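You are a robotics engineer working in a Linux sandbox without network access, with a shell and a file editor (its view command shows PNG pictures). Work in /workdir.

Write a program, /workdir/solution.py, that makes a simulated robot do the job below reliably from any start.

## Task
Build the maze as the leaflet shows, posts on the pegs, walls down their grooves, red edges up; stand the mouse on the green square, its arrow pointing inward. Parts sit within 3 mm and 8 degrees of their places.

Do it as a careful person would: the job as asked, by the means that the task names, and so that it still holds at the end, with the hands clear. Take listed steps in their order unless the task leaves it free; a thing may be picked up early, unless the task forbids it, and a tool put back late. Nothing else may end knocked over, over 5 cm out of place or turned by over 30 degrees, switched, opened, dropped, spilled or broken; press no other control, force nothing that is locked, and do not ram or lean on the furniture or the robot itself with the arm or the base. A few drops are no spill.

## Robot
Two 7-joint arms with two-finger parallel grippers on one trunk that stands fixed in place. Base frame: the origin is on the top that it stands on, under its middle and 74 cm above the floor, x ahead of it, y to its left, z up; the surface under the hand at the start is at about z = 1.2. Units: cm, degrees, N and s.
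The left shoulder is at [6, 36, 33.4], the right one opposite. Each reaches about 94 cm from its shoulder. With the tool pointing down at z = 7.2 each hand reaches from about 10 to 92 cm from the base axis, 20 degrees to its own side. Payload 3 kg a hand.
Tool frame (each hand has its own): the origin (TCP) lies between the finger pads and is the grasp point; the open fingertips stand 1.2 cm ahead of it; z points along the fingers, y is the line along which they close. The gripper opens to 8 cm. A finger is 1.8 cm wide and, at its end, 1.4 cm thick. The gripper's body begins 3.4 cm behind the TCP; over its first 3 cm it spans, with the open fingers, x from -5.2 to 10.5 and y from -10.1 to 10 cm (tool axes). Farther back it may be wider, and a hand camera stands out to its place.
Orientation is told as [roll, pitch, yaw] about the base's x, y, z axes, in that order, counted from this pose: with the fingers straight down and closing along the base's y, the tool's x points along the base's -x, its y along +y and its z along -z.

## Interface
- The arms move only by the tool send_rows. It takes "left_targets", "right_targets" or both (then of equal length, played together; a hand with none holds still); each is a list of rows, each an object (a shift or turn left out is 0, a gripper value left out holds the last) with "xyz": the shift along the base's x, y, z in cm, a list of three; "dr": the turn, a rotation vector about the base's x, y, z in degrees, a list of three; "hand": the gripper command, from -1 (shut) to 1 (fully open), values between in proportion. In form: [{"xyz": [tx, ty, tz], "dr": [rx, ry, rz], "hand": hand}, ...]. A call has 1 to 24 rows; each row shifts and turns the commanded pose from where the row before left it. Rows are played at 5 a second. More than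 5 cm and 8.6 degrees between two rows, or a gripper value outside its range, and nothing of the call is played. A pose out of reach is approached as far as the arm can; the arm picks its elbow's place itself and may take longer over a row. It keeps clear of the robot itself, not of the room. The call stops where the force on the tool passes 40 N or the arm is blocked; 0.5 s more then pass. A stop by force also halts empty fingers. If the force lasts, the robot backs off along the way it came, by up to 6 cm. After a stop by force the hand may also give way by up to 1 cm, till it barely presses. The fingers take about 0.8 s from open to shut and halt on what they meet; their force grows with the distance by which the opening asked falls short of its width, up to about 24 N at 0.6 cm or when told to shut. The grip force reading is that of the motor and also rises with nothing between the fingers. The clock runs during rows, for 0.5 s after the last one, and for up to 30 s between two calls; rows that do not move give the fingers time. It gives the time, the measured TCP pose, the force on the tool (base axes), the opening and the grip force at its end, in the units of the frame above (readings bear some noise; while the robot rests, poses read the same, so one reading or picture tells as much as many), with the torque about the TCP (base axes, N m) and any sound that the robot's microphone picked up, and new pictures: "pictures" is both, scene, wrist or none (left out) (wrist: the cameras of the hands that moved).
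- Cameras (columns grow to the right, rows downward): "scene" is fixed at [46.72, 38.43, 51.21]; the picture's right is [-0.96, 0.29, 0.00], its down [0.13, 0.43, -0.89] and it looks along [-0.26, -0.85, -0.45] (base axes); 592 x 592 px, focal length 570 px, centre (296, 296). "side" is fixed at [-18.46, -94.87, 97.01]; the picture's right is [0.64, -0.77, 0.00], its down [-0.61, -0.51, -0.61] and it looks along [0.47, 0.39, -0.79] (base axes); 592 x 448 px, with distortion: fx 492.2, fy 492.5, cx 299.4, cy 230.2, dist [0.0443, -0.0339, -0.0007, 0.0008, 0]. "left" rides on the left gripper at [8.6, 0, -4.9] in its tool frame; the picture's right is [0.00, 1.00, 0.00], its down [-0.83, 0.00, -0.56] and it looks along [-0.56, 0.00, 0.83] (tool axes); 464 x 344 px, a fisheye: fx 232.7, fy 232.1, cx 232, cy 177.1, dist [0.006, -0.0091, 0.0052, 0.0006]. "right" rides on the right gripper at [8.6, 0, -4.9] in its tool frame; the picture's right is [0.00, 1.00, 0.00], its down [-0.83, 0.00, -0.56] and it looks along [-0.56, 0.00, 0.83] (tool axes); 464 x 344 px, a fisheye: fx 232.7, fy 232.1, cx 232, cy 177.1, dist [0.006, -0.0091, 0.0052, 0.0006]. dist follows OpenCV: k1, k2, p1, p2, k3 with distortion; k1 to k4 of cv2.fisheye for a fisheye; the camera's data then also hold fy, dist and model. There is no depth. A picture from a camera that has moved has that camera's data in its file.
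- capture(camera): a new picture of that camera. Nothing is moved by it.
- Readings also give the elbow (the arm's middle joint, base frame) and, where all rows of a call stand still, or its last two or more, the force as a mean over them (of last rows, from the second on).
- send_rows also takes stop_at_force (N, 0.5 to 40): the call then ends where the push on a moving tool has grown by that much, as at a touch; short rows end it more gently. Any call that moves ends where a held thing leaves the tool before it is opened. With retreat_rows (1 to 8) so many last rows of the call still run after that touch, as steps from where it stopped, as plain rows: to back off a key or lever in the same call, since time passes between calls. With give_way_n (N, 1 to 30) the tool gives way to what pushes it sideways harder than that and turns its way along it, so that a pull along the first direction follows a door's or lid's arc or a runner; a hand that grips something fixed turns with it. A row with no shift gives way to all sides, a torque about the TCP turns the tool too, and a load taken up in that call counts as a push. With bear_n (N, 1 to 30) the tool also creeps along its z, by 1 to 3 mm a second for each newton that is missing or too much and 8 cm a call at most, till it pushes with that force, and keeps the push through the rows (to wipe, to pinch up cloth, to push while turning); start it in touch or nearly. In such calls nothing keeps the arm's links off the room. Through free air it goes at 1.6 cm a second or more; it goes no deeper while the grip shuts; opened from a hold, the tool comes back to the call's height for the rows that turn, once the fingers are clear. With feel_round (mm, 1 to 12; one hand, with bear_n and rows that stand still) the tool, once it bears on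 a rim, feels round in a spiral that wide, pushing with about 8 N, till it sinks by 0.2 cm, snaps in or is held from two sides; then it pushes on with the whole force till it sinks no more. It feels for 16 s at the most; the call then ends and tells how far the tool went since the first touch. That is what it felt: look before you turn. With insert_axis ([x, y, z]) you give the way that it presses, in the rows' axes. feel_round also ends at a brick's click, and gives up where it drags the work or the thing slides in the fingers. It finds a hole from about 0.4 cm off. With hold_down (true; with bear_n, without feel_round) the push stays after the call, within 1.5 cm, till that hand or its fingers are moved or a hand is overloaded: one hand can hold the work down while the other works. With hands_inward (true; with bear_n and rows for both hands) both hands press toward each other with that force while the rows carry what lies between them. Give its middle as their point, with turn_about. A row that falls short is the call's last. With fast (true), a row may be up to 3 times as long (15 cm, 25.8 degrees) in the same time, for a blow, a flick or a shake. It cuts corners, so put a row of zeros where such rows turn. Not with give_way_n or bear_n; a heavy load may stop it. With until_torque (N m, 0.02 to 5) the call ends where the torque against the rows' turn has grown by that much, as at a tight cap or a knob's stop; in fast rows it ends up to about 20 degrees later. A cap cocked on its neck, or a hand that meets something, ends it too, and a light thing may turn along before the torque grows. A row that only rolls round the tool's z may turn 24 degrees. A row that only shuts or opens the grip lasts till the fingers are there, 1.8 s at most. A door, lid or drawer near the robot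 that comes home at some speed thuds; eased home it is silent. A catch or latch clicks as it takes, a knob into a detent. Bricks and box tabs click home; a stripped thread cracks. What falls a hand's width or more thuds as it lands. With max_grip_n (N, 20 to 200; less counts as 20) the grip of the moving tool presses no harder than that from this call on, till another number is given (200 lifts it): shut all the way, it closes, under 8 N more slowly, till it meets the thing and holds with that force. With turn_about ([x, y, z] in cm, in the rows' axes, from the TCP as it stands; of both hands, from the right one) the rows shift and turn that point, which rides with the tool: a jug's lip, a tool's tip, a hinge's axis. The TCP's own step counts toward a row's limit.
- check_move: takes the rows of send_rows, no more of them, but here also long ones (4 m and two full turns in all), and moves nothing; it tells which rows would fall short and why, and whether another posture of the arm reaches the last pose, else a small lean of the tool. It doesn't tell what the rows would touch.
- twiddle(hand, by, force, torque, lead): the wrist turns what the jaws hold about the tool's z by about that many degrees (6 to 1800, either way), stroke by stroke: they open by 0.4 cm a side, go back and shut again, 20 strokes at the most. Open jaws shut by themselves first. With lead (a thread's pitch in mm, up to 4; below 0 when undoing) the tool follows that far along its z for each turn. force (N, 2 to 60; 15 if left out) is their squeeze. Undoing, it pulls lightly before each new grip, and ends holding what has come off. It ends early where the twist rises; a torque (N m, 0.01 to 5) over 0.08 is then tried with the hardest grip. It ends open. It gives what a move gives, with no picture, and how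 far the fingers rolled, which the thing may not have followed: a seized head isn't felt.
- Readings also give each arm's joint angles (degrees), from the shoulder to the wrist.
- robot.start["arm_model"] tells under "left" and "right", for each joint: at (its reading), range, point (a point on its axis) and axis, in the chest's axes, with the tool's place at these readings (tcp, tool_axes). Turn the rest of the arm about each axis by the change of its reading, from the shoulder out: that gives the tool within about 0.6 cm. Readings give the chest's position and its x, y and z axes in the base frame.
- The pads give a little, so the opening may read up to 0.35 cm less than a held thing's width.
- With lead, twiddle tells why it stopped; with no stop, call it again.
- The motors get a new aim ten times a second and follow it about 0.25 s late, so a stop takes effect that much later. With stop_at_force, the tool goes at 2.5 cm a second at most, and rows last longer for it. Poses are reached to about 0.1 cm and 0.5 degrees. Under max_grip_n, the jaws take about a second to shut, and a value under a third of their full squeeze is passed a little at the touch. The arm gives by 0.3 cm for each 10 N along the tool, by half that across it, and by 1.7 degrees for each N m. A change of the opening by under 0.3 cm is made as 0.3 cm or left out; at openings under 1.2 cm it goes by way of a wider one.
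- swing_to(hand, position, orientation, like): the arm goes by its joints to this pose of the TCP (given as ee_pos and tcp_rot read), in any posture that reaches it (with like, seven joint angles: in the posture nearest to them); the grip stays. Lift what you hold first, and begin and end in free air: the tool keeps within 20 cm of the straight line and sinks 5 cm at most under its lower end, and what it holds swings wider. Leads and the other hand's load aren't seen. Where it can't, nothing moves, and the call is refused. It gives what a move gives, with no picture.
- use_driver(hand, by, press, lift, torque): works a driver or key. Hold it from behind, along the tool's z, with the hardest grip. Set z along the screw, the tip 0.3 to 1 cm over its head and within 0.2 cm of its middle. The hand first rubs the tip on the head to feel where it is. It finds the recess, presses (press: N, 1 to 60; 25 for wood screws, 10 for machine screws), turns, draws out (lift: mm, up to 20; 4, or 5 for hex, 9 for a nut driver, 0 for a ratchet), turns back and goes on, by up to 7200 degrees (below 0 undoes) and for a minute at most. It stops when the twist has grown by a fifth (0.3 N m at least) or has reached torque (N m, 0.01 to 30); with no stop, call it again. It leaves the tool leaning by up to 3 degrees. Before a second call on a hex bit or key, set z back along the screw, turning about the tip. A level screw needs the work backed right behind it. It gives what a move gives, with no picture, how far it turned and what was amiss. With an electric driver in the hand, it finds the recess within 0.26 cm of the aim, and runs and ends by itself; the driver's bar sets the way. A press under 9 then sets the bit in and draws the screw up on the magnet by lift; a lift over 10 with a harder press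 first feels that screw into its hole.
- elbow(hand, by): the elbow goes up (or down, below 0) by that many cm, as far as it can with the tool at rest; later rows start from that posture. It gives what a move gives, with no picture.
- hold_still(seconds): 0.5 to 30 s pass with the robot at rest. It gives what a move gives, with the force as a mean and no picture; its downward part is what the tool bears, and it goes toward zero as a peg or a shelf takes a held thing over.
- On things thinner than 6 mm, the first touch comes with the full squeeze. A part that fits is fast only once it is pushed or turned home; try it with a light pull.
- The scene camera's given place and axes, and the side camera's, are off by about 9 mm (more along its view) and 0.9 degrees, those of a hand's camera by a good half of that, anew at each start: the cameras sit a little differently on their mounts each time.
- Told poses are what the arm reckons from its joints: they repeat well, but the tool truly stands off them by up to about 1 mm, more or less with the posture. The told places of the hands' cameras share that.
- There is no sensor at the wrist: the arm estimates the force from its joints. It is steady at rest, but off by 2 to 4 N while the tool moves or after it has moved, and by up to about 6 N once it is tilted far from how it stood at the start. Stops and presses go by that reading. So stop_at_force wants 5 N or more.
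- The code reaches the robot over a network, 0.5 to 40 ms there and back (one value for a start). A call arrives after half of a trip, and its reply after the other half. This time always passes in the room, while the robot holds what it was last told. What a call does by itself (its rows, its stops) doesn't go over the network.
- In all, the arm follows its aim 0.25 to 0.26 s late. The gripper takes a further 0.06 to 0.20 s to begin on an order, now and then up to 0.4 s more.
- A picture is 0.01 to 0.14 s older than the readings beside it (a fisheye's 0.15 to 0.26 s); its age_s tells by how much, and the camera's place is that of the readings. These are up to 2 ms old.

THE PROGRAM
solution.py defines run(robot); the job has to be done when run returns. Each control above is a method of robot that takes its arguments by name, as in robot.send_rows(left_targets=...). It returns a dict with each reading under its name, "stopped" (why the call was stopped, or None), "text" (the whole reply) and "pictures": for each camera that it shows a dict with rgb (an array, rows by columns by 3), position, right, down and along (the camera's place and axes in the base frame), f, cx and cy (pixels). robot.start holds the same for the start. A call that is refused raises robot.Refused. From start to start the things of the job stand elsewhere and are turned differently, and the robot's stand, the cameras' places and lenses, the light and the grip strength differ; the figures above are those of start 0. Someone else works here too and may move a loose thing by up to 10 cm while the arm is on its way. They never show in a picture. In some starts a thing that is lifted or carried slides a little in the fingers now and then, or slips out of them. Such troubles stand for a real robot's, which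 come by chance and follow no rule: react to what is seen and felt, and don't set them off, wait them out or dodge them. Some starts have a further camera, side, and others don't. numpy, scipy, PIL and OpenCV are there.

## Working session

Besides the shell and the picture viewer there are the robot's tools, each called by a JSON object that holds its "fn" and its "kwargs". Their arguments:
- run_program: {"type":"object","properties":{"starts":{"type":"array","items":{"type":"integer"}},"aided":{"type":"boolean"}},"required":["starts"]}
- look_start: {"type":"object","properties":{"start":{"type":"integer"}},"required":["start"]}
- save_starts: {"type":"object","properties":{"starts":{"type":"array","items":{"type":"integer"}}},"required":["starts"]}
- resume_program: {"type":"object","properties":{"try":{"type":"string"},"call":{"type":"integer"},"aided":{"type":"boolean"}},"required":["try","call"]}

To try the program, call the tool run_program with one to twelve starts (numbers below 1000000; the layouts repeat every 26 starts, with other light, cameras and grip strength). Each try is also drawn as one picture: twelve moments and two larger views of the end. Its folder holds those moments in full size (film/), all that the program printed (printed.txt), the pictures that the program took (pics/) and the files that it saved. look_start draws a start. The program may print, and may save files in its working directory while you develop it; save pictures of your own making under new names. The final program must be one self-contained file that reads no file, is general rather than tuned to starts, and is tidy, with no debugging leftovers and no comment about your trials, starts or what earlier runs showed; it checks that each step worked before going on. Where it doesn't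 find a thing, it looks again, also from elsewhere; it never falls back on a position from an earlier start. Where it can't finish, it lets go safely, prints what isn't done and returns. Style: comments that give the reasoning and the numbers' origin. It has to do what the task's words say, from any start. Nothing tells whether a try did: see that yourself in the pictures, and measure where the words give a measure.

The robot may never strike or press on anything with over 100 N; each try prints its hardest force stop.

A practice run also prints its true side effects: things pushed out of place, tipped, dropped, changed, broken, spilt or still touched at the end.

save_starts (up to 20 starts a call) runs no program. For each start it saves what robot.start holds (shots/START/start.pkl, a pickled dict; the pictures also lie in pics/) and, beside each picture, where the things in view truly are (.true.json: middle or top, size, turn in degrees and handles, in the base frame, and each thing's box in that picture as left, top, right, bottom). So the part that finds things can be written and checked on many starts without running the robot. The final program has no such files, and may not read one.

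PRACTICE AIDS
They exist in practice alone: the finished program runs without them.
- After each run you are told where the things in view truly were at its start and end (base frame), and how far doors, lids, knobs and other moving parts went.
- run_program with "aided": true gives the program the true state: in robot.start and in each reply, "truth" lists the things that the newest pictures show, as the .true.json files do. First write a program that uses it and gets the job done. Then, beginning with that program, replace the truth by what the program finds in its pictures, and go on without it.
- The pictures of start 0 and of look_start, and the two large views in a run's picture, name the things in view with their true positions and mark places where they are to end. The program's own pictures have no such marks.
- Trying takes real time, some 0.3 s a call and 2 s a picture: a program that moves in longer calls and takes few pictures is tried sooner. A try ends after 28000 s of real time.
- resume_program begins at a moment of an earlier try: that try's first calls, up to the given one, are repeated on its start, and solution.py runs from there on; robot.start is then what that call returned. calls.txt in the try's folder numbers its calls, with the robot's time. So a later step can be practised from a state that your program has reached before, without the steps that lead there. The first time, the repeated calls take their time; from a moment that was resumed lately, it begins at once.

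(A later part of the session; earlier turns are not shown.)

View /tmp/a.png

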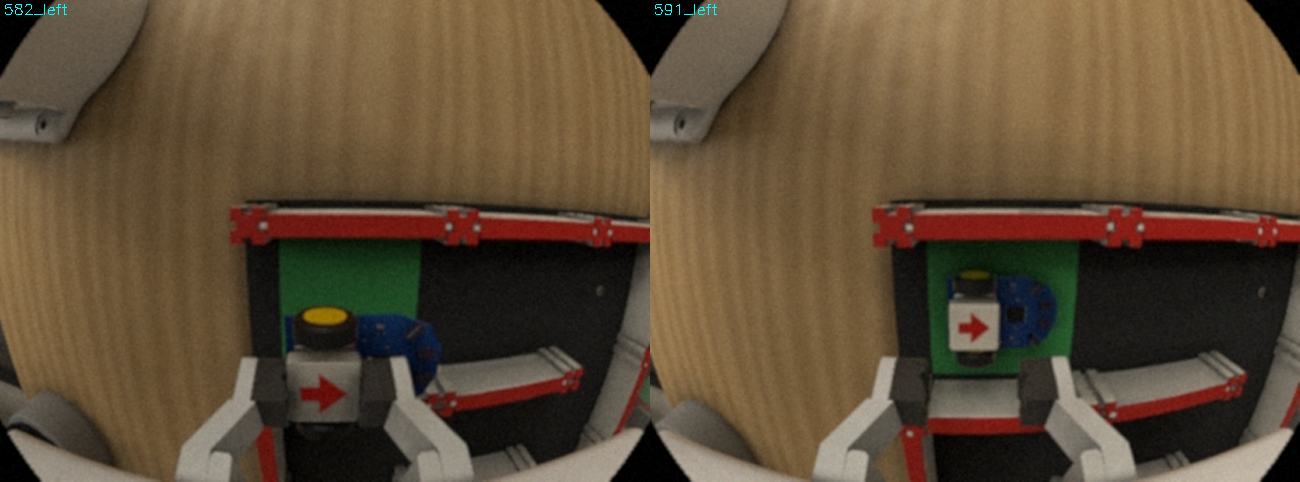

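{"fn": "run_program", "kwargs": {"starts": [1086,1087,1088,1089,1090,1091,1094,1098,1105,1106,1108,1111]}}

```text
start 1086: the program ran to its end; ended at 709 s after 526 calls; force stops 0; side effects: none; picture: runs/047_start1086/film.png
truly, at the start (base frame, cm): maze post middle [28.9, -66.3, 1.8], turned -17.0 degrees; maze post middle [30.2, -1.9, 1.8], turned -53.0 degrees; maze post middle [24.1, -67.1, 1.8], turned -70.0 degrees; maze post middle [25.6, 10.6, 1.8], turned -65.0 degrees; maze post middle [31.3, -79.6, 1.8], turned -106.0 degrees; maze post middle [16.4, -13.2, 1.8], turned -172.0 degrees; maze wall middle [35.3, -7.8, 1.8], turned -85.0 degrees; maze wall middle [17.3, -61.5, 1.8], turned 104.0 degrees; maze wall middle [38.5, -5.9, 1.8], turned -88.0 degrees; maze wall middle [40.0, -84.0, 1.8], turned 94.0 degrees; maze wall middle [9.2, -19.6, 1.8], turned -97.0 degrees; maze wall middle [56.0, -66.7, 1.8], turned -107.0 degrees; maze wall middle [45.7, -4.3, 1.8], turned 37.0 degrees; maze wall middle [37.4, -64.5, 1.8], turned 148.0 degrees; maze wall middle [55.4, -8.8, 1.8], turned -102.0 degrees; robot mouse middle [12.4, -74.3, 1.1], turned -77.0 degrees
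truly, at the end (base frame, cm): maze post middle [41.2, -38.6, 3.0], turned 0.0 degrees; maze post middle [31.6, -29.0, 3.0], turned -90.0 degrees; maze post middle [31.6, -48.2, 3.0], turned 0.0 degrees; maze post middle [41.2, -29.0, 3.0], turned 0.0 degrees; maze post middle [31.6, -38.6, 3.0], turned -90.0 degrees; maze post middle [41.2, -48.2, 3.0], turned 90.0 degrees; maze wall middle [36.5, -28.9, 3.0], turned 180.0 degrees; maze wall middle [22.0, -33.8, 3.0], turned -90.0 degrees; maze wall middle [31.6, -53.0, 3.0], turned 90.0 degrees; maze wall middle [36.4, -38.6, 3.0], turned -180.0 degrees; maze wall middle [22.0, -52.9, 3.0], turned 90.0 degrees; maze wall middle [22.0, -43.3, 3.0], turned -90.0 degrees; maze wall middle [41.2, -43.4, 3.0], turned 89.0 degrees; maze wall middle [46.0, -48.2, 3.0], turned 180.0 degrees; maze wall middle [26.8, -29.0, 3.0], turned 180.0 degrees; robot mouse middle [26.8, -24.2, 2.3], turned -90.0 degrees
Searching: a wall slipped out of the fingers.

start 1087: the program ran to its end; ended at 600 s after 472 calls; force stops 0; side effects: none; picture: runs/047_start1087/film.png
truly, at the start (base frame, cm): maze post middle [23.2, -80.8, 1.8], turned 0.0 degrees; maze post middle [32.4, -20.4, 1.8], turned -19.0 degrees; maze post middle [22.5, -74.8, 1.8], turned 48.0 degrees; maze post middle [45.6, -9.3, 1.8], turned -161.0 degrees; maze post middle [6.3, -61.0, 1.8], turned -112.0 degrees; maze post middle [22.5, -16.2, 1.8], turned 68.0 degrees; maze wall middle [7.4, -10.4, 1.8], turned 83.0 degrees; maze wall middle [33.6, -72.9, 1.8], turned -164.0 degrees; maze wall middle [42.6, -25.6, 1.8], turned 3.0 degrees; maze wall middle [40.1, -84.3, 1.8], turned 114.0 degrees; maze wall middle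 [60.0, -17.3, 1.8], turned -144.0 degrees; maze wall middle [53.9, -73.1, 1.8], turned -162.0 degrees; maze wall middle [17.4, -20.6, 1.8], turned -73.0 degrees; maze wall middle [53.8, -81.2, 1.8], turned -37.0 degrees; maze wall middle [35.4, -15.3, 1.8], turned 4.0 degrees; robot mouse middle [7.9, -73.1, 1.1], turned -42.0 degrees
truly, at the end (base frame, cm): maze post middle [31.6, -48.6, 3.0], turned 90.0 degrees; maze post middle [41.2, -39.0, 3.0], turned -90.0 degrees; maze post middle [31.6, -58.2, 3.0], turned 90.0 degrees; maze post middle [31.6, -39.0, 3.0], turned -179.0 degrees; maze post middle [41.2, -58.2, 3.0], turned 0.0 degrees; maze post middle [41.2, -48.6, 3.0], turned 2.0 degrees; maze wall middle [22.1, -62.9, 3.0], turned 90.0 degrees; maze wall middle [46.1, -58.2, 3.0], turned -180.0 degrees; maze wall middle [36.4, -38.9, 3.0], turned 0.0 degrees; maze wall middle [41.3, -53.4, 3.0], turned -90.0 degrees; maze wall middle [22.0, -53.4, 3.0], turned 90.0 degrees; maze wall middle [31.6, -63.0, 3.0], turned -90.0 degrees; maze wall middle [22.0, -43.8, 3.0], turned 90.0 degrees; maze wall middle [36.5, -48.6, 3.0], turned 0.0 degrees; maze wall middle [26.8, -39.0, 3.0], turned 0.0 degrees; robot mouse middle [26.9, -34.2, 2.3], turned -90.0 degrees

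start 1088: the program ran to its end; ended at 1048 s after 728 calls; force stops 0; side effects: none; picture: runs/047_start1088/film.png
truly, at the start (base frame, cm): maze post middle [24.1, -64.6, 1.8], turned -99.0 degrees; maze post middle [33.1, 2.5, 1.8], turned 23.0 degrees; maze post middle [39.3, -55.5, 1.8], turned -107.0 degrees; maze post middle [29.1, 4.8, 1.8], turned -45.0 degrees; maze post middle [45.4, -61.3, 1.8], turned -154.0 degrees; maze post middle [58.7, -3.9, 1.8], turned -30.0 degrees; maze wall middle [16.7, -1.5, 1.8], turned -89.0 degrees; maze wall middle [2.9, -51.8, 1.8], turned -165.0 degrees; maze wall middle [21.7, 13.6, 1.8], turned 138.0 degrees; maze wall middle [48.0, -71.6, 1.8], turned 4.0 degrees; maze wall middle [34.6, 11.0, 1.8], turned 81.0 degrees; maze wall middle [17.3, -51.5, 1.8], turned 76.0 degrees; maze wall middle [37.8, -4.1, 1.8], turned -83.0 degrees; maze wall middle [57.1, -64.8, 1.8], turned 126.0 degrees; maze wall middle [23.1, -1.5, 1.8], turned 7.0 degrees; robot mouse middle [34.2, -63.3, 1.1], turned 147.0 degrees
truly, at the end (base frame, cm): maze post middle [41.2, -28.6, 3.0], turned 180.0 degrees; maze post middle [31.6, -38.2, 3.0], turned 0.0 degrees; maze post middle [41.2, -38.2, 3.0], turned 90.0 degrees; maze post middle [31.6, -28.6, 3.0], turned -90.0 degrees; maze post middle [31.6, -19.0, 3.0], turned -90.0 degrees; maze post middle [41.2, -19.0, 3.0], turned -90.0 degrees; maze wall middle [22.0, -43.0, 3.0], turned -90.0 degrees; maze wall middle [22.0, -23.8, 3.0], turned 90.0 degrees; maze wall middle [26.9, -19.0, 3.0], turned 180.0 degrees; maze wall middle [41.2, -33.4, 3.0], turned -90.0 degrees; maze wall middle [46.1, -38.2, 3.0], turned 0.0 degrees; maze wall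 middle [22.0, -33.4, 3.0], turned -90.0 degrees; maze wall middle [31.7, -43.0, 3.0], turned 90.0 degrees; maze wall middle [36.5, -28.6, 3.0], turned 180.0 degrees; maze wall middle [36.5, -18.9, 3.0], turned 0.0 degrees; robot mouse middle [26.8, -14.2, 2.3], turned -90.0 degrees
Trying again: the wall does not show in the fingers as it should.
Searching: a wall slipped out of the fingers.

start 1089: the program ran to its end; ended at 692 s after 502 calls; force stops 0; side effects: none; picture: runs/047_start1089/film.png
truly, at the start (base frame, cm): maze post middle [10.3, -4.7, 1.8], turned -125.0 degrees; maze post middle [31.8, 43.3, 1.8], turned 18.0 degrees; maze post middle [27.0, -29.3, 1.8], turned -157.0 degrees; maze post middle [53.4, 42.0, 1.8], turned 166.0 degrees; maze post middle [27.2, -24.5, 1.8], turned 49.0 degrees; maze post middle [58.1, 35.1, 1.8], turned 71.0 degrees; maze wall middle [25.9, 26.2, 1.8], turned -1.0 degrees; maze wall middle [27.3, -39.7, 1.8], turned -178.0 degrees; maze wall middle [11.5, 3.4, 1.8], turned -120.0 degrees; maze wall middle [58.0, -34.4, 1.8], turned -125.0 degrees; maze wall middle [41.9, 33.2, 1.8], turned 148.0 degrees; maze wall middle [42.3, -35.2, 1.8], turned -63.0 degrees; maze wall middle [8.4, 21.0, 1.8], turned 33.0 degrees; maze wall middle [49.9, -26.7, 1.8], turned 4.0 degrees; maze wall middle [29.1, 37.2, 1.8], turned -135.0 degrees; robot mouse middle [11.4, -18.6, 1.1], turned -60.0 degrees
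truly, at the end (base frame, cm): maze post middle [41.2, 1.4, 3.0], turned 180.0 degrees; maze post middle [41.2, -8.2, 3.0], turned 90.0 degrees; maze post middle [41.2, 11.0, 3.0], turned -89.0 degrees; maze post middle [31.6, -8.2, 3.0], turned -90.0 degrees; maze post middle [31.6, 1.4, 3.0], turned 177.0 degrees; maze post middle [31.6, 11.0, 3.0], turned 90.0 degrees; maze wall middle [31.6, -12.9, 3.0], turned -90.0 degrees; maze wall middle [36.4, 11.0, 3.0], turned 180.0 degrees; maze wall middle [22.0, 6.2, 3.0], turned -90.0 degrees; maze wall middle [26.9, 11.0, 3.0], turned 180.0 degrees; maze wall middle [41.2, -3.5, 3.0], turned 90.0 degrees; maze wall middle [46.0, -8.2, 3.0], turned 1.0 degrees; maze wall middle [22.0, -3.3, 3.0], turned 90.0 degrees; maze wall middle [36.5, 1.3, 3.0], turned 0.0 degrees; maze wall middle [22.0, -13.0, 3.0], turned 90.0 degrees; robot mouse middle [26.8, 15.8, 2.3], turned -90.0 degrees

start 1090: the program ran to its end; ended at 581 s after 470 calls; force stops 0; side effects: none; picture: runs/047_start1090/film.png
truly, at the start (base frame, cm): maze post middle [38.2, -70.0, 1.8], turned -13.0 degrees; maze post middle [17.2, -11.2, 1.8], turned -74.0 degrees; maze post middle [34.0, -73.8, 1.8], turned 35.0 degrees; maze post middle [14.4, -15.5, 1.8], turned -85.0 degrees; maze post middle [29.2, -64.6, 1.8], turned -119.0 degrees; maze post middle [60.8, -4.7, 1.8], turned -49.0 degrees; maze wall middle [65.2, -11.7, 1.8], turned -19.0 degrees; maze wall middle [25.2, -70.7, 1.8], turned 46.0 degrees; maze wall middle [10.9, -19.7, 1.8], turned -83.0 degrees; maze wall middle [11.0, -61.0, 1.8], turned 56.0 degrees; maze wall middle [34.0, 6.0, 1.8], turned -103.0 degrees; maze wall middle [23.3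, -61.3, 1.8], turned -177.0 degrees; maze wall middle [43.6, -8.8, 1.8], turned -8.0 degrees; maze wall middle [50.0, -70.6, 1.8], turned -75.0 degrees; maze wall middle [33.3, -10.8, 1.8], turned 66.0 degrees; robot mouse middle [52.4, -83.7, 1.1], turned -109.0 degrees
truly, at the end (base frame, cm): maze post middle [31.6, -48.2, 3.0], turned 0.0 degrees; maze post middle [41.2, -29.0, 3.0], turned 180.0 degrees; maze post middle [31.6, -29.0, 3.0], turned 90.0 degrees; maze post middle [41.2, -48.2, 3.0], turned 180.0 degrees; maze post middle [41.2, -38.6, 3.0], turned 90.0 degrees; maze post middle [31.6, -38.6, 3.0], turned 180.0 degrees; maze wall middle [22.0, -52.9, 3.0], turned 90.0 degrees; maze wall middle [31.6, -53.0, 3.0], turned 90.0 degrees; maze wall middle [22.1, -43.3, 3.0], turned 90.0 degrees; maze wall middle [36.5, -29.0, 3.0], turned 180.0 degrees; maze wall middle [41.3, -43.3, 3.0], turned -90.0 degrees; maze wall middle [22.0, -33.8, 3.0], turned 90.0 degrees; maze wall middle [46.1, -48.2, 3.0], turned 0.0 degrees; maze wall middle [36.5, -38.6, 3.0], turned 0.0 degrees; maze wall middle [26.8, -29.0, 3.0], turned 0.0 degrees; robot mouse middle [26.7, -24.2, 2.3], turned -90.0 degrees
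Searching: a wall slipped out of the fingers.

start 1091: the program ran to its end; ended at 794 s after 568 calls; force stops 0; side effects: none; picture: runs/047_start1091/film.png
truly, at the start (base frame, cm): maze post middle [35.3, -43.4, 1.8], turned -152.0 degrees; maze post middle [21.4, 6.4, 1.8], turned 20.0 degrees; maze post middle [26.9, -46.4, 1.8], turned 114.0 degrees; maze post middle [17.6, 20.4, 1.8], turned 102.0 degrees; maze post middle [25.4, -58.0, 1.8], turned 175.0 degrees; maze post middle [31.1, 25.2, 1.8], turned 137.0 degrees; maze wall middle [38.3, 14.1, 1.8], turned 10.0 degrees; maze wall middle [42.0, -44.9, 1.8], turned 91.0 degrees; maze wall middle [29.1, 15.7, 1.8], turned 89.0 degrees; maze wall middle [49.9, -48.9, 1.8], turned 5.0 degrees; maze wall middle [38.2, 24.5, 1.8], turned 58.0 degrees; maze wall middle [20.2, -42.9, 1.8], turned -160.0 degrees; maze wall middle [53.9, 13.3, 1.8], turned -107.0 degrees; maze wall middle [18.3, -25.9, 1.8], turned 115.0 degrees; maze wall middle [7.3, 13.2, 1.8], turned -124.0 degrees; robot mouse middle [34.4, -55.2, 1.1], turned 0.0 degrees
truly, at the end (base frame, cm): maze post middle [41.2, -28.2, 3.0], turned 180.0 degrees; maze post middle [31.6, -28.2, 3.0], turned -90.0 degrees; maze post middle [41.2, -18.6, 3.0], turned 180.0 degrees; maze post middle [31.6, -18.6, 3.0], turned -180.0 degrees; maze post middle [31.6, -9.0, 3.0], turned -86.0 degrees; maze post middle [41.2, -9.0, 3.0], turned -90.0 degrees; maze wall middle [46.1, -28.2, 3.0], turned 0.0 degrees; maze wall middle [36.4, -8.9, 3.0], turned 0.0 degrees; maze wall middle [31.7, -32.9, 3.0], turned -90.0 degrees; maze wall middle [26.8, -9.0, 3.0], turned 0.0 degrees; maze wall middle [36.5, -18.6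, 3.0], turned 0.0 degrees; maze wall middle [22.0, -13.7, 3.0], turned -90.0 degrees; maze wall middle [41.2, -23.4, 3.0], turned -90.0 degrees; maze wall middle [22.1, -32.9, 3.0], turned 90.0 degrees; maze wall middle [22.0, -23.4, 3.0], turned -90.0 degrees; robot mouse middle [26.8, -4.2, 2.3], turned -90.0 degrees
Searching: a post slipped out of the fingers.

start 1094: the program ran to its end; ended at 743 s after 539 calls; force stops 0; side effects: none; picture: runs/047_start1094/film.png
truly, at the start (base frame, cm): maze post middle [40.6, -70.0, 1.8], turned 122.0 degrees; maze post middle [10.6, -3.2, 1.8], turned -163.0 degrees; maze post middle [28.6, -71.4, 1.8], turned 68.0 degrees; maze post middle [10.8, -22.0, 1.8], turned 42.0 degrees; maze post middle [49.4, -59.3, 1.8], turned 151.0 degrees; maze post middle [17.4, -2.2, 1.8], turned 179.0 degrees; maze wall middle [8.7, -8.3, 1.8], turned -11.0 degrees; maze wall middle [17.3, -31.3, 1.8], turned -100.0 degrees; maze wall middle [16.9, 7.6, 1.8], turned 149.0 degrees; maze wall middle [40.1, -56.6, 1.8], turned -124.0 degrees; maze wall middle [45.8, 12.8, 1.8], turned 117.0 degrees; maze wall middle [13.0, -48.0, 1.8], turned -165.0 degrees; maze wall middle [29.6, 3.0, 1.8], turned -90.0 degrees; maze wall middle [27.6, -63.5, 1.8], turned -39.0 degrees; maze wall middle [45.8, -1.2, 1.8], turned -179.0 degrees; robot mouse middle [10.6, -61.8, 1.1], turned -145.0 degrees
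truly, at the end (base frame, cm): maze post middle [31.6, -38.2, 3.0], turned 180.0 degrees; maze post middle [41.2, -19.0, 3.0], turned -90.0 degrees; maze post middle [31.6, -19.0, 3.0], turned 90.0 degrees; maze post middle [41.2, -28.6, 3.0], turned 1.0 degrees; maze post middle [31.6, -28.6, 3.0], turned -92.0 degrees; maze post middle [41.2, -38.2, 3.0], turned -90.0 degrees; maze wall middle [22.0, -42.9, 3.0], turned -90.0 degrees; maze wall middle [22.0, -33.3, 3.0], turned -90.0 degrees; maze wall middle [26.8, -19.0, 3.0], turned 180.0 degrees; maze wall middle [36.4, -19.0, 3.0], turned 180.0 degrees; maze wall middle [41.2, -33.5, 3.0], turned 90.0 degrees; maze wall middle [22.1, -23.8, 3.0], turned -90.0 degrees; maze wall middle [46.1, -38.2, 3.0], turned -180.0 degrees; maze wall middle [31.6, -43.0, 3.0], turned -90.0 degrees; maze wall middle [36.5, -28.7, 3.0], turned 180.0 degrees; robot mouse middle [26.8, -14.2, 2.3], turned -90.0 degrees

start 1098: the program ran to its end; ended at 755 s after 529 calls; force stops 0; side effects: none; picture: runs/047_start1098/film.png
truly, at the start (base frame, cm): maze post middle [38.5, -30.8, 1.8], turned -105.0 degrees; maze post middle [13.5, 10.3, 1.8], turned -35.0 degrees; maze post middle [31.7, -47.6, 1.8], turned 44.0 degrees; maze post middle [16.0, -0.4, 1.8], turned -158.0 degrees; maze post middle [13.5, -20.3, 1.8], turned 107.0 degrees; maze post middle [9.6, 24.1, 1.8], turned -96.0 degrees; maze wall middle [25.8, 33.2, 1.8], turned -106.0 degrees; maze wall middle [52.8, -35.4, 1.8], turned 23.0 degrees; maze wall middle [7.3, 15.3, 1.8], turned -169.0 degrees; maze wall middle [25.1, -26.5, 1.8], turned -100.0 degrees; maze wall middle [42.6, 38.8, 1.8], turned 23.0 degrees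; maze wall middle [9.7, -12.0, 1.8], turned 126.0 degrees; maze wall middle [55.9, 31.5, 1.8], turned -142.0 degrees; maze wall middle [25.1, -35.9, 1.8], turned -40.0 degrees; maze wall middle [33.1, 32.0, 1.8], turned 153.0 degrees; robot mouse middle [45.0, -24.8, 1.1], turned -82.0 degrees
truly, at the end (base frame, cm): maze post middle [31.6, -8.2, 3.0], turned -90.0 degrees; maze post middle [31.6, 11.0, 3.0], turned 91.0 degrees; maze post middle [41.2, 11.0, 3.0], turned 0.0 degrees; maze post middle [31.6, 1.4, 3.0], turned 90.0 degrees; maze post middle [41.2, -8.2, 3.0], turned 1.0 degrees; maze post middle [41.2, 1.4, 3.0], turned 180.0 degrees; maze wall middle [22.0, 6.2, 3.0], turned 90.0 degrees; maze wall middle [26.9, 11.0, 3.0], turned 0.0 degrees; maze wall middle [31.6, -12.9, 3.0], turned -90.0 degrees; maze wall middle [41.2, -3.4, 3.0], turned 90.0 degrees; maze wall middle [36.5, 1.3, 3.0], turned 0.0 degrees; maze wall middle [46.1, -8.2, 3.0], turned 0.0 degrees; maze wall middle [22.0, -3.4, 3.0], turned -90.0 degrees; maze wall middle [22.0, -13.0, 3.0], turned -90.0 degrees; maze wall middle [36.5, 11.1, 3.0], turned 0.0 degrees; robot mouse middle [26.8, 15.9, 2.2], turned -90.0 degrees

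start 1105: the program ran to its end; ended at 665 s after 493 calls; force stops 0; side effects: none; picture: runs/047_start1105/film.png
truly, at the start (base frame, cm): maze post middle [56.8, -46.6, 1.8], turned -58.0 degrees; maze post middle [8.8, 7.2, 1.8], turned 137.0 degrees; maze post middle [37.4, -42.2, 1.8], turned 49.0 degrees; maze post middle [38.2, 6.9, 1.8], turned -7.0 degrees; maze post middle [47.9, -45.4, 1.8], turned -101.0 degrees; maze post middle [21.2, 7.4, 1.8], turned -118.0 degrees; maze wall middle [47.0, 12.5, 1.8], turned 40.0 degrees; maze wall middle [28.4, -56.3, 1.8], turned 140.0 degrees; maze wall middle [10.6, 14.1, 1.8], turned 164.0 degrees; maze wall middle [12.7, -65.0, 1.8], turned -171.0 degrees; maze wall middle [41.4, 24.3, 1.8], turned -53.0 degrees; maze wall middle [9.0, -50.5, 1.8], turned 162.0 degrees; maze wall middle [33.9, 15.5, 1.8], turned -88.0 degrees; maze wall middle [50.6, -56.7, 1.8], turned 136.0 degrees; maze wall middle [26.3, 11.9, 1.8], turned 79.0 degrees; robot mouse middle [36.5, -66.1, 1.1], turned 175.0 degrees
truly, at the end (base frame, cm): maze post middle [41.2, -9.0, 3.0], turned 0.0 degrees; maze post middle [41.2, -18.6, 3.0], turned -178.0 degrees; maze post middle [31.6, -9.0, 3.0], turned 90.0 degrees; maze post middle [31.6, -28.2, 3.0], turned -90.0 degrees; maze post middle [41.2, -28.2, 3.0], turned 90.0 degrees; maze post middle [31.6, -18.6, 3.0], turned -176.0 degrees; maze wall middle [41.3, -23.3, 3.0], turned -90.0 degrees; maze wall middle [36.4, -9.0, 3.0], turned 180.0 degrees; maze wall middle [22.0, -33.0, 3.0], turned -90.0 degrees; maze wall middle [22.0, -23.3, 3.0], turned -90.0 degrees; maze wall middle [36.4, -18.5, 3.0], turned 0.0 degrees; maze wall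 middle [22.0, -13.7, 3.0], turned -90.0 degrees; maze wall middle [46.1, -28.2, 3.0], turned 180.0 degrees; maze wall middle [26.9, -9.0, 3.0], turned 0.0 degrees; maze wall middle [31.6, -32.9, 3.0], turned -90.0 degrees; robot mouse middle [26.8, -4.2, 2.3], turned -90.0 degrees
Trying again: the post has been moved.

start 1106: the program ran to its end; ended at 831 s after 569 calls; force stops 0; side effects: none; picture: runs/047_start1106/film.png
truly, at the start (base frame, cm): maze post middle [36.0, -80.8, 1.8], turned -68.0 degrees; maze post middle [26.2, 1.1, 1.8], turned 53.0 degrees; maze post middle [32.4, -62.7, 1.8], turned -133.0 degrees; maze post middle [11.0, -25.2, 1.8], turned -166.0 degrees; maze post middle [38.8, -88.0, 1.8], turned -127.0 degrees; maze post middle [13.3, -15.1, 1.8], turned -154.0 degrees; maze wall middle [19.3, -10.0, 1.8], turned -107.0 degrees; maze wall middle [6.3, -72.9, 1.8], turned -62.0 degrees; maze wall middle [11.1, 4.1, 1.8], turned 11.0 degrees; maze wall middle [17.3, -74.9, 1.8], turned 137.0 degrees; maze wall middle [51.1, -3.2, 1.8], turned -151.0 degrees; maze wall middle [55.1, -72.7, 1.8], turned -31.0 degrees; maze wall middle [35.0, -3.8, 1.8], turned -32.0 degrees; maze wall middle [24.3, -73.3, 1.8], turned 100.0 degrees; maze wall middle [44.3, -11.9, 1.8], turned -117.0 degrees; robot mouse middle [15.8, -59.7, 1.1], turned -20.0 degrees
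truly, at the end (base frame, cm): maze post middle [31.6, -38.6, 3.0], turned -4.0 degrees; maze post middle [31.6, -48.2, 3.0], turned 0.0 degrees; maze post middle [41.2, -38.6, 3.0], turned -177.0 degrees; maze post middle [41.2, -48.2, 3.0], turned -2.0 degrees; maze post middle [31.6, -29.0, 3.0], turned 180.0 degrees; maze post middle [41.2, -29.0, 3.0], turned 90.0 degrees; maze wall middle [22.0, -33.8, 3.0], turned -90.0 degrees; maze wall middle [22.1, -43.4, 3.0], turned -90.0 degrees; maze wall middle [22.0, -53.0, 3.0], turned -90.0 degrees; maze wall middle [36.5, -29.1, 3.0], turned 180.0 degrees; maze wall middle [41.3, -43.5, 3.0], turned -90.0 degrees; maze wall middle [36.4, -38.7, 3.0], turned 0.0 degrees; maze wall middle [26.8, -29.0, 3.0], turned 0.0 degrees; maze wall middle [31.6, -53.0, 3.0], turned 90.0 degrees; maze wall middle [46.1, -48.3, 3.0], turned -180.0 degrees; robot mouse middle [26.8, -24.3, 2.3], turned -90.0 degrees

start 1108: the program ran to its end; ended at 765 s after 536 calls; force stops 0; side effects: none; picture: runs/047_start1108/film.png
truly, at the start (base frame, cm): maze post middle [12.3, -3.7, 1.8], turned -129.0 degrees; maze post middle [38.9, 41.8, 1.8], turned 137.0 degrees; maze post middle [56.1, -25.2, 1.8], turned -89.0 degrees; maze post middle [39.1, 25.6, 1.8], turned 106.0 degrees; maze post middle [51.6, -45.5, 1.8], turned 178.0 degrees; maze post middle [24.2, 28.1, 1.8], turned -168.0 degrees; maze wall middle [47.4, 42.9, 1.8], turned 131.0 degrees; maze wall middle [20.6, -19.8, 1.8], turned -173.0 degrees; maze wall middle [14.1, 18.9, 1.8], turned -97.0 degrees; maze wall middle [26.0, -43.9, 1.8], turned 65.0 degrees; maze wall middle [16.8, 35.0, 1.8], turned -98.0 degrees; maze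 wall middle [21.5, -29.4, 1.8], turned -50.0 degrees; maze wall middle [46.2, 23.8, 1.8], turned 158.0 degrees; maze wall middle [40.7, -28.4, 1.8], turned -68.0 degrees; maze wall middle [6.5, 15.3, 1.8], turned 12.0 degrees; robot mouse middle [34.2, -28.7, 1.1], turned 8.0 degrees
truly, at the end (base frame, cm): maze post middle [41.2, 1.4, 3.0], turned -175.0 degrees; maze post middle [41.2, 11.0, 3.0], turned -180.0 degrees; maze post middle [41.2, -8.2, 3.0], turned 90.0 degrees; maze post middle [31.6, 11.0, 3.0], turned 89.0 degrees; maze post middle [31.6, -8.2, 3.0], turned -90.0 degrees; maze post middle [31.6, 1.4, 3.0], turned 175.0 degrees; maze wall middle [41.3, -3.5, 3.0], turned 90.0 degrees; maze wall middle [31.6, -13.0, 3.0], turned -90.0 degrees; maze wall middle [46.0, -8.2, 3.0], turned -180.0 degrees; maze wall middle [36.4, 11.0, 3.0], turned 0.0 degrees; maze wall middle [22.1, -3.4, 3.0], turned 90.0 degrees; maze wall middle [22.0, -13.0, 3.0], turned 90.0 degrees; maze wall middle [26.7, 11.0, 3.0], turned 0.0 degrees; maze wall middle [36.4, 1.3, 3.0], turned -180.0 degrees; maze wall middle [22.0, 6.2, 3.0], turned -90.0 degrees; robot mouse middle [26.8, 15.7, 2.3], turned -90.0 degrees

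start 1111: the program ran to its end; ended at 745 s after 519 calls; force stops 0; side effects: none; picture: runs/047_start1111/film.png
truly, at the start (base frame, cm): maze post middle [18.3, -61.5, 1.8], turned 24.0 degrees; maze post middle [21.1, -4.4, 1.8], turned 58.0 degrees; maze post middle [36.3, -76.4, 1.8], turned 12.0 degrees; maze post middle [10.5, -15.2, 1.8], turned 46.0 degrees; maze post middle [24.4, -73.4, 1.8], turned -80.0 degrees; maze post middle [17.5, -13.1, 1.8], turned 71.0 degrees; maze wall middle [26.0, 17.2, 1.8], turned 130.0 degrees; maze wall middle [18.8, -31.9, 1.8], turned -109.0 degrees; maze wall middle [29.9, -0.6, 1.8], turned -124.0 degrees; maze wall middle [49.3, -60.0, 1.8], turned -95.0 degrees; maze wall middle [4.0, 6.9, 1.8], turned -178.0 degrees; maze wall middle [34.0, -63.6, 1.8], turned 35.0 degrees; maze wall middle [51.3, -1.1, 1.8], turned 51.0 degrees; maze wall middle [20.6, -68.0, 1.8], turned -5.0 degrees; maze wall middle [41.4, 5.2, 1.8], turned 34.0 degrees; robot mouse middle [12.5, -59.1, 1.1], turned 3.0 degrees
truly, at the end (base frame, cm): maze post middle [41.2, -38.2, 3.0], turned 90.0 degrees; maze post middle [31.6, -38.2, 3.0], turned 2.0 degrees; maze post middle [31.6, -19.0, 3.0], turned -92.0 degrees; maze post middle [41.2, -19.0, 3.0], turned 90.0 degrees; maze post middle [31.6, -28.6, 3.0], turned -94.0 degrees; maze post middle [41.2, -28.6, 3.0], turned 1.0 degrees; maze wall middle [46.0, -38.2, 3.0], turned 0.0 degrees; maze wall middle [22.0, -23.8, 3.0], turned 90.0 degrees; maze wall middle [41.3, -33.5, 3.0], turned -90.0 degrees; maze wall middle [26.9, -19.0, 3.0], turned 0.0 degrees; maze wall middle [22.0, -43.0, 3.0], turned 90.0 degrees; maze wall middle [36.4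, -19.1, 3.0], turned -180.0 degrees; maze wall middle [31.7, -43.0, 3.0], turned -90.0 degrees; maze wall middle [22.0, -33.3, 3.0], turned 90.0 degrees; maze wall middle [36.5, -28.7, 3.0], turned -180.0 degrees; robot mouse middle [26.8, -14.1, 2.3], turned -90.0 degrees
Trying again: the wall cannot be taken as planned.
```

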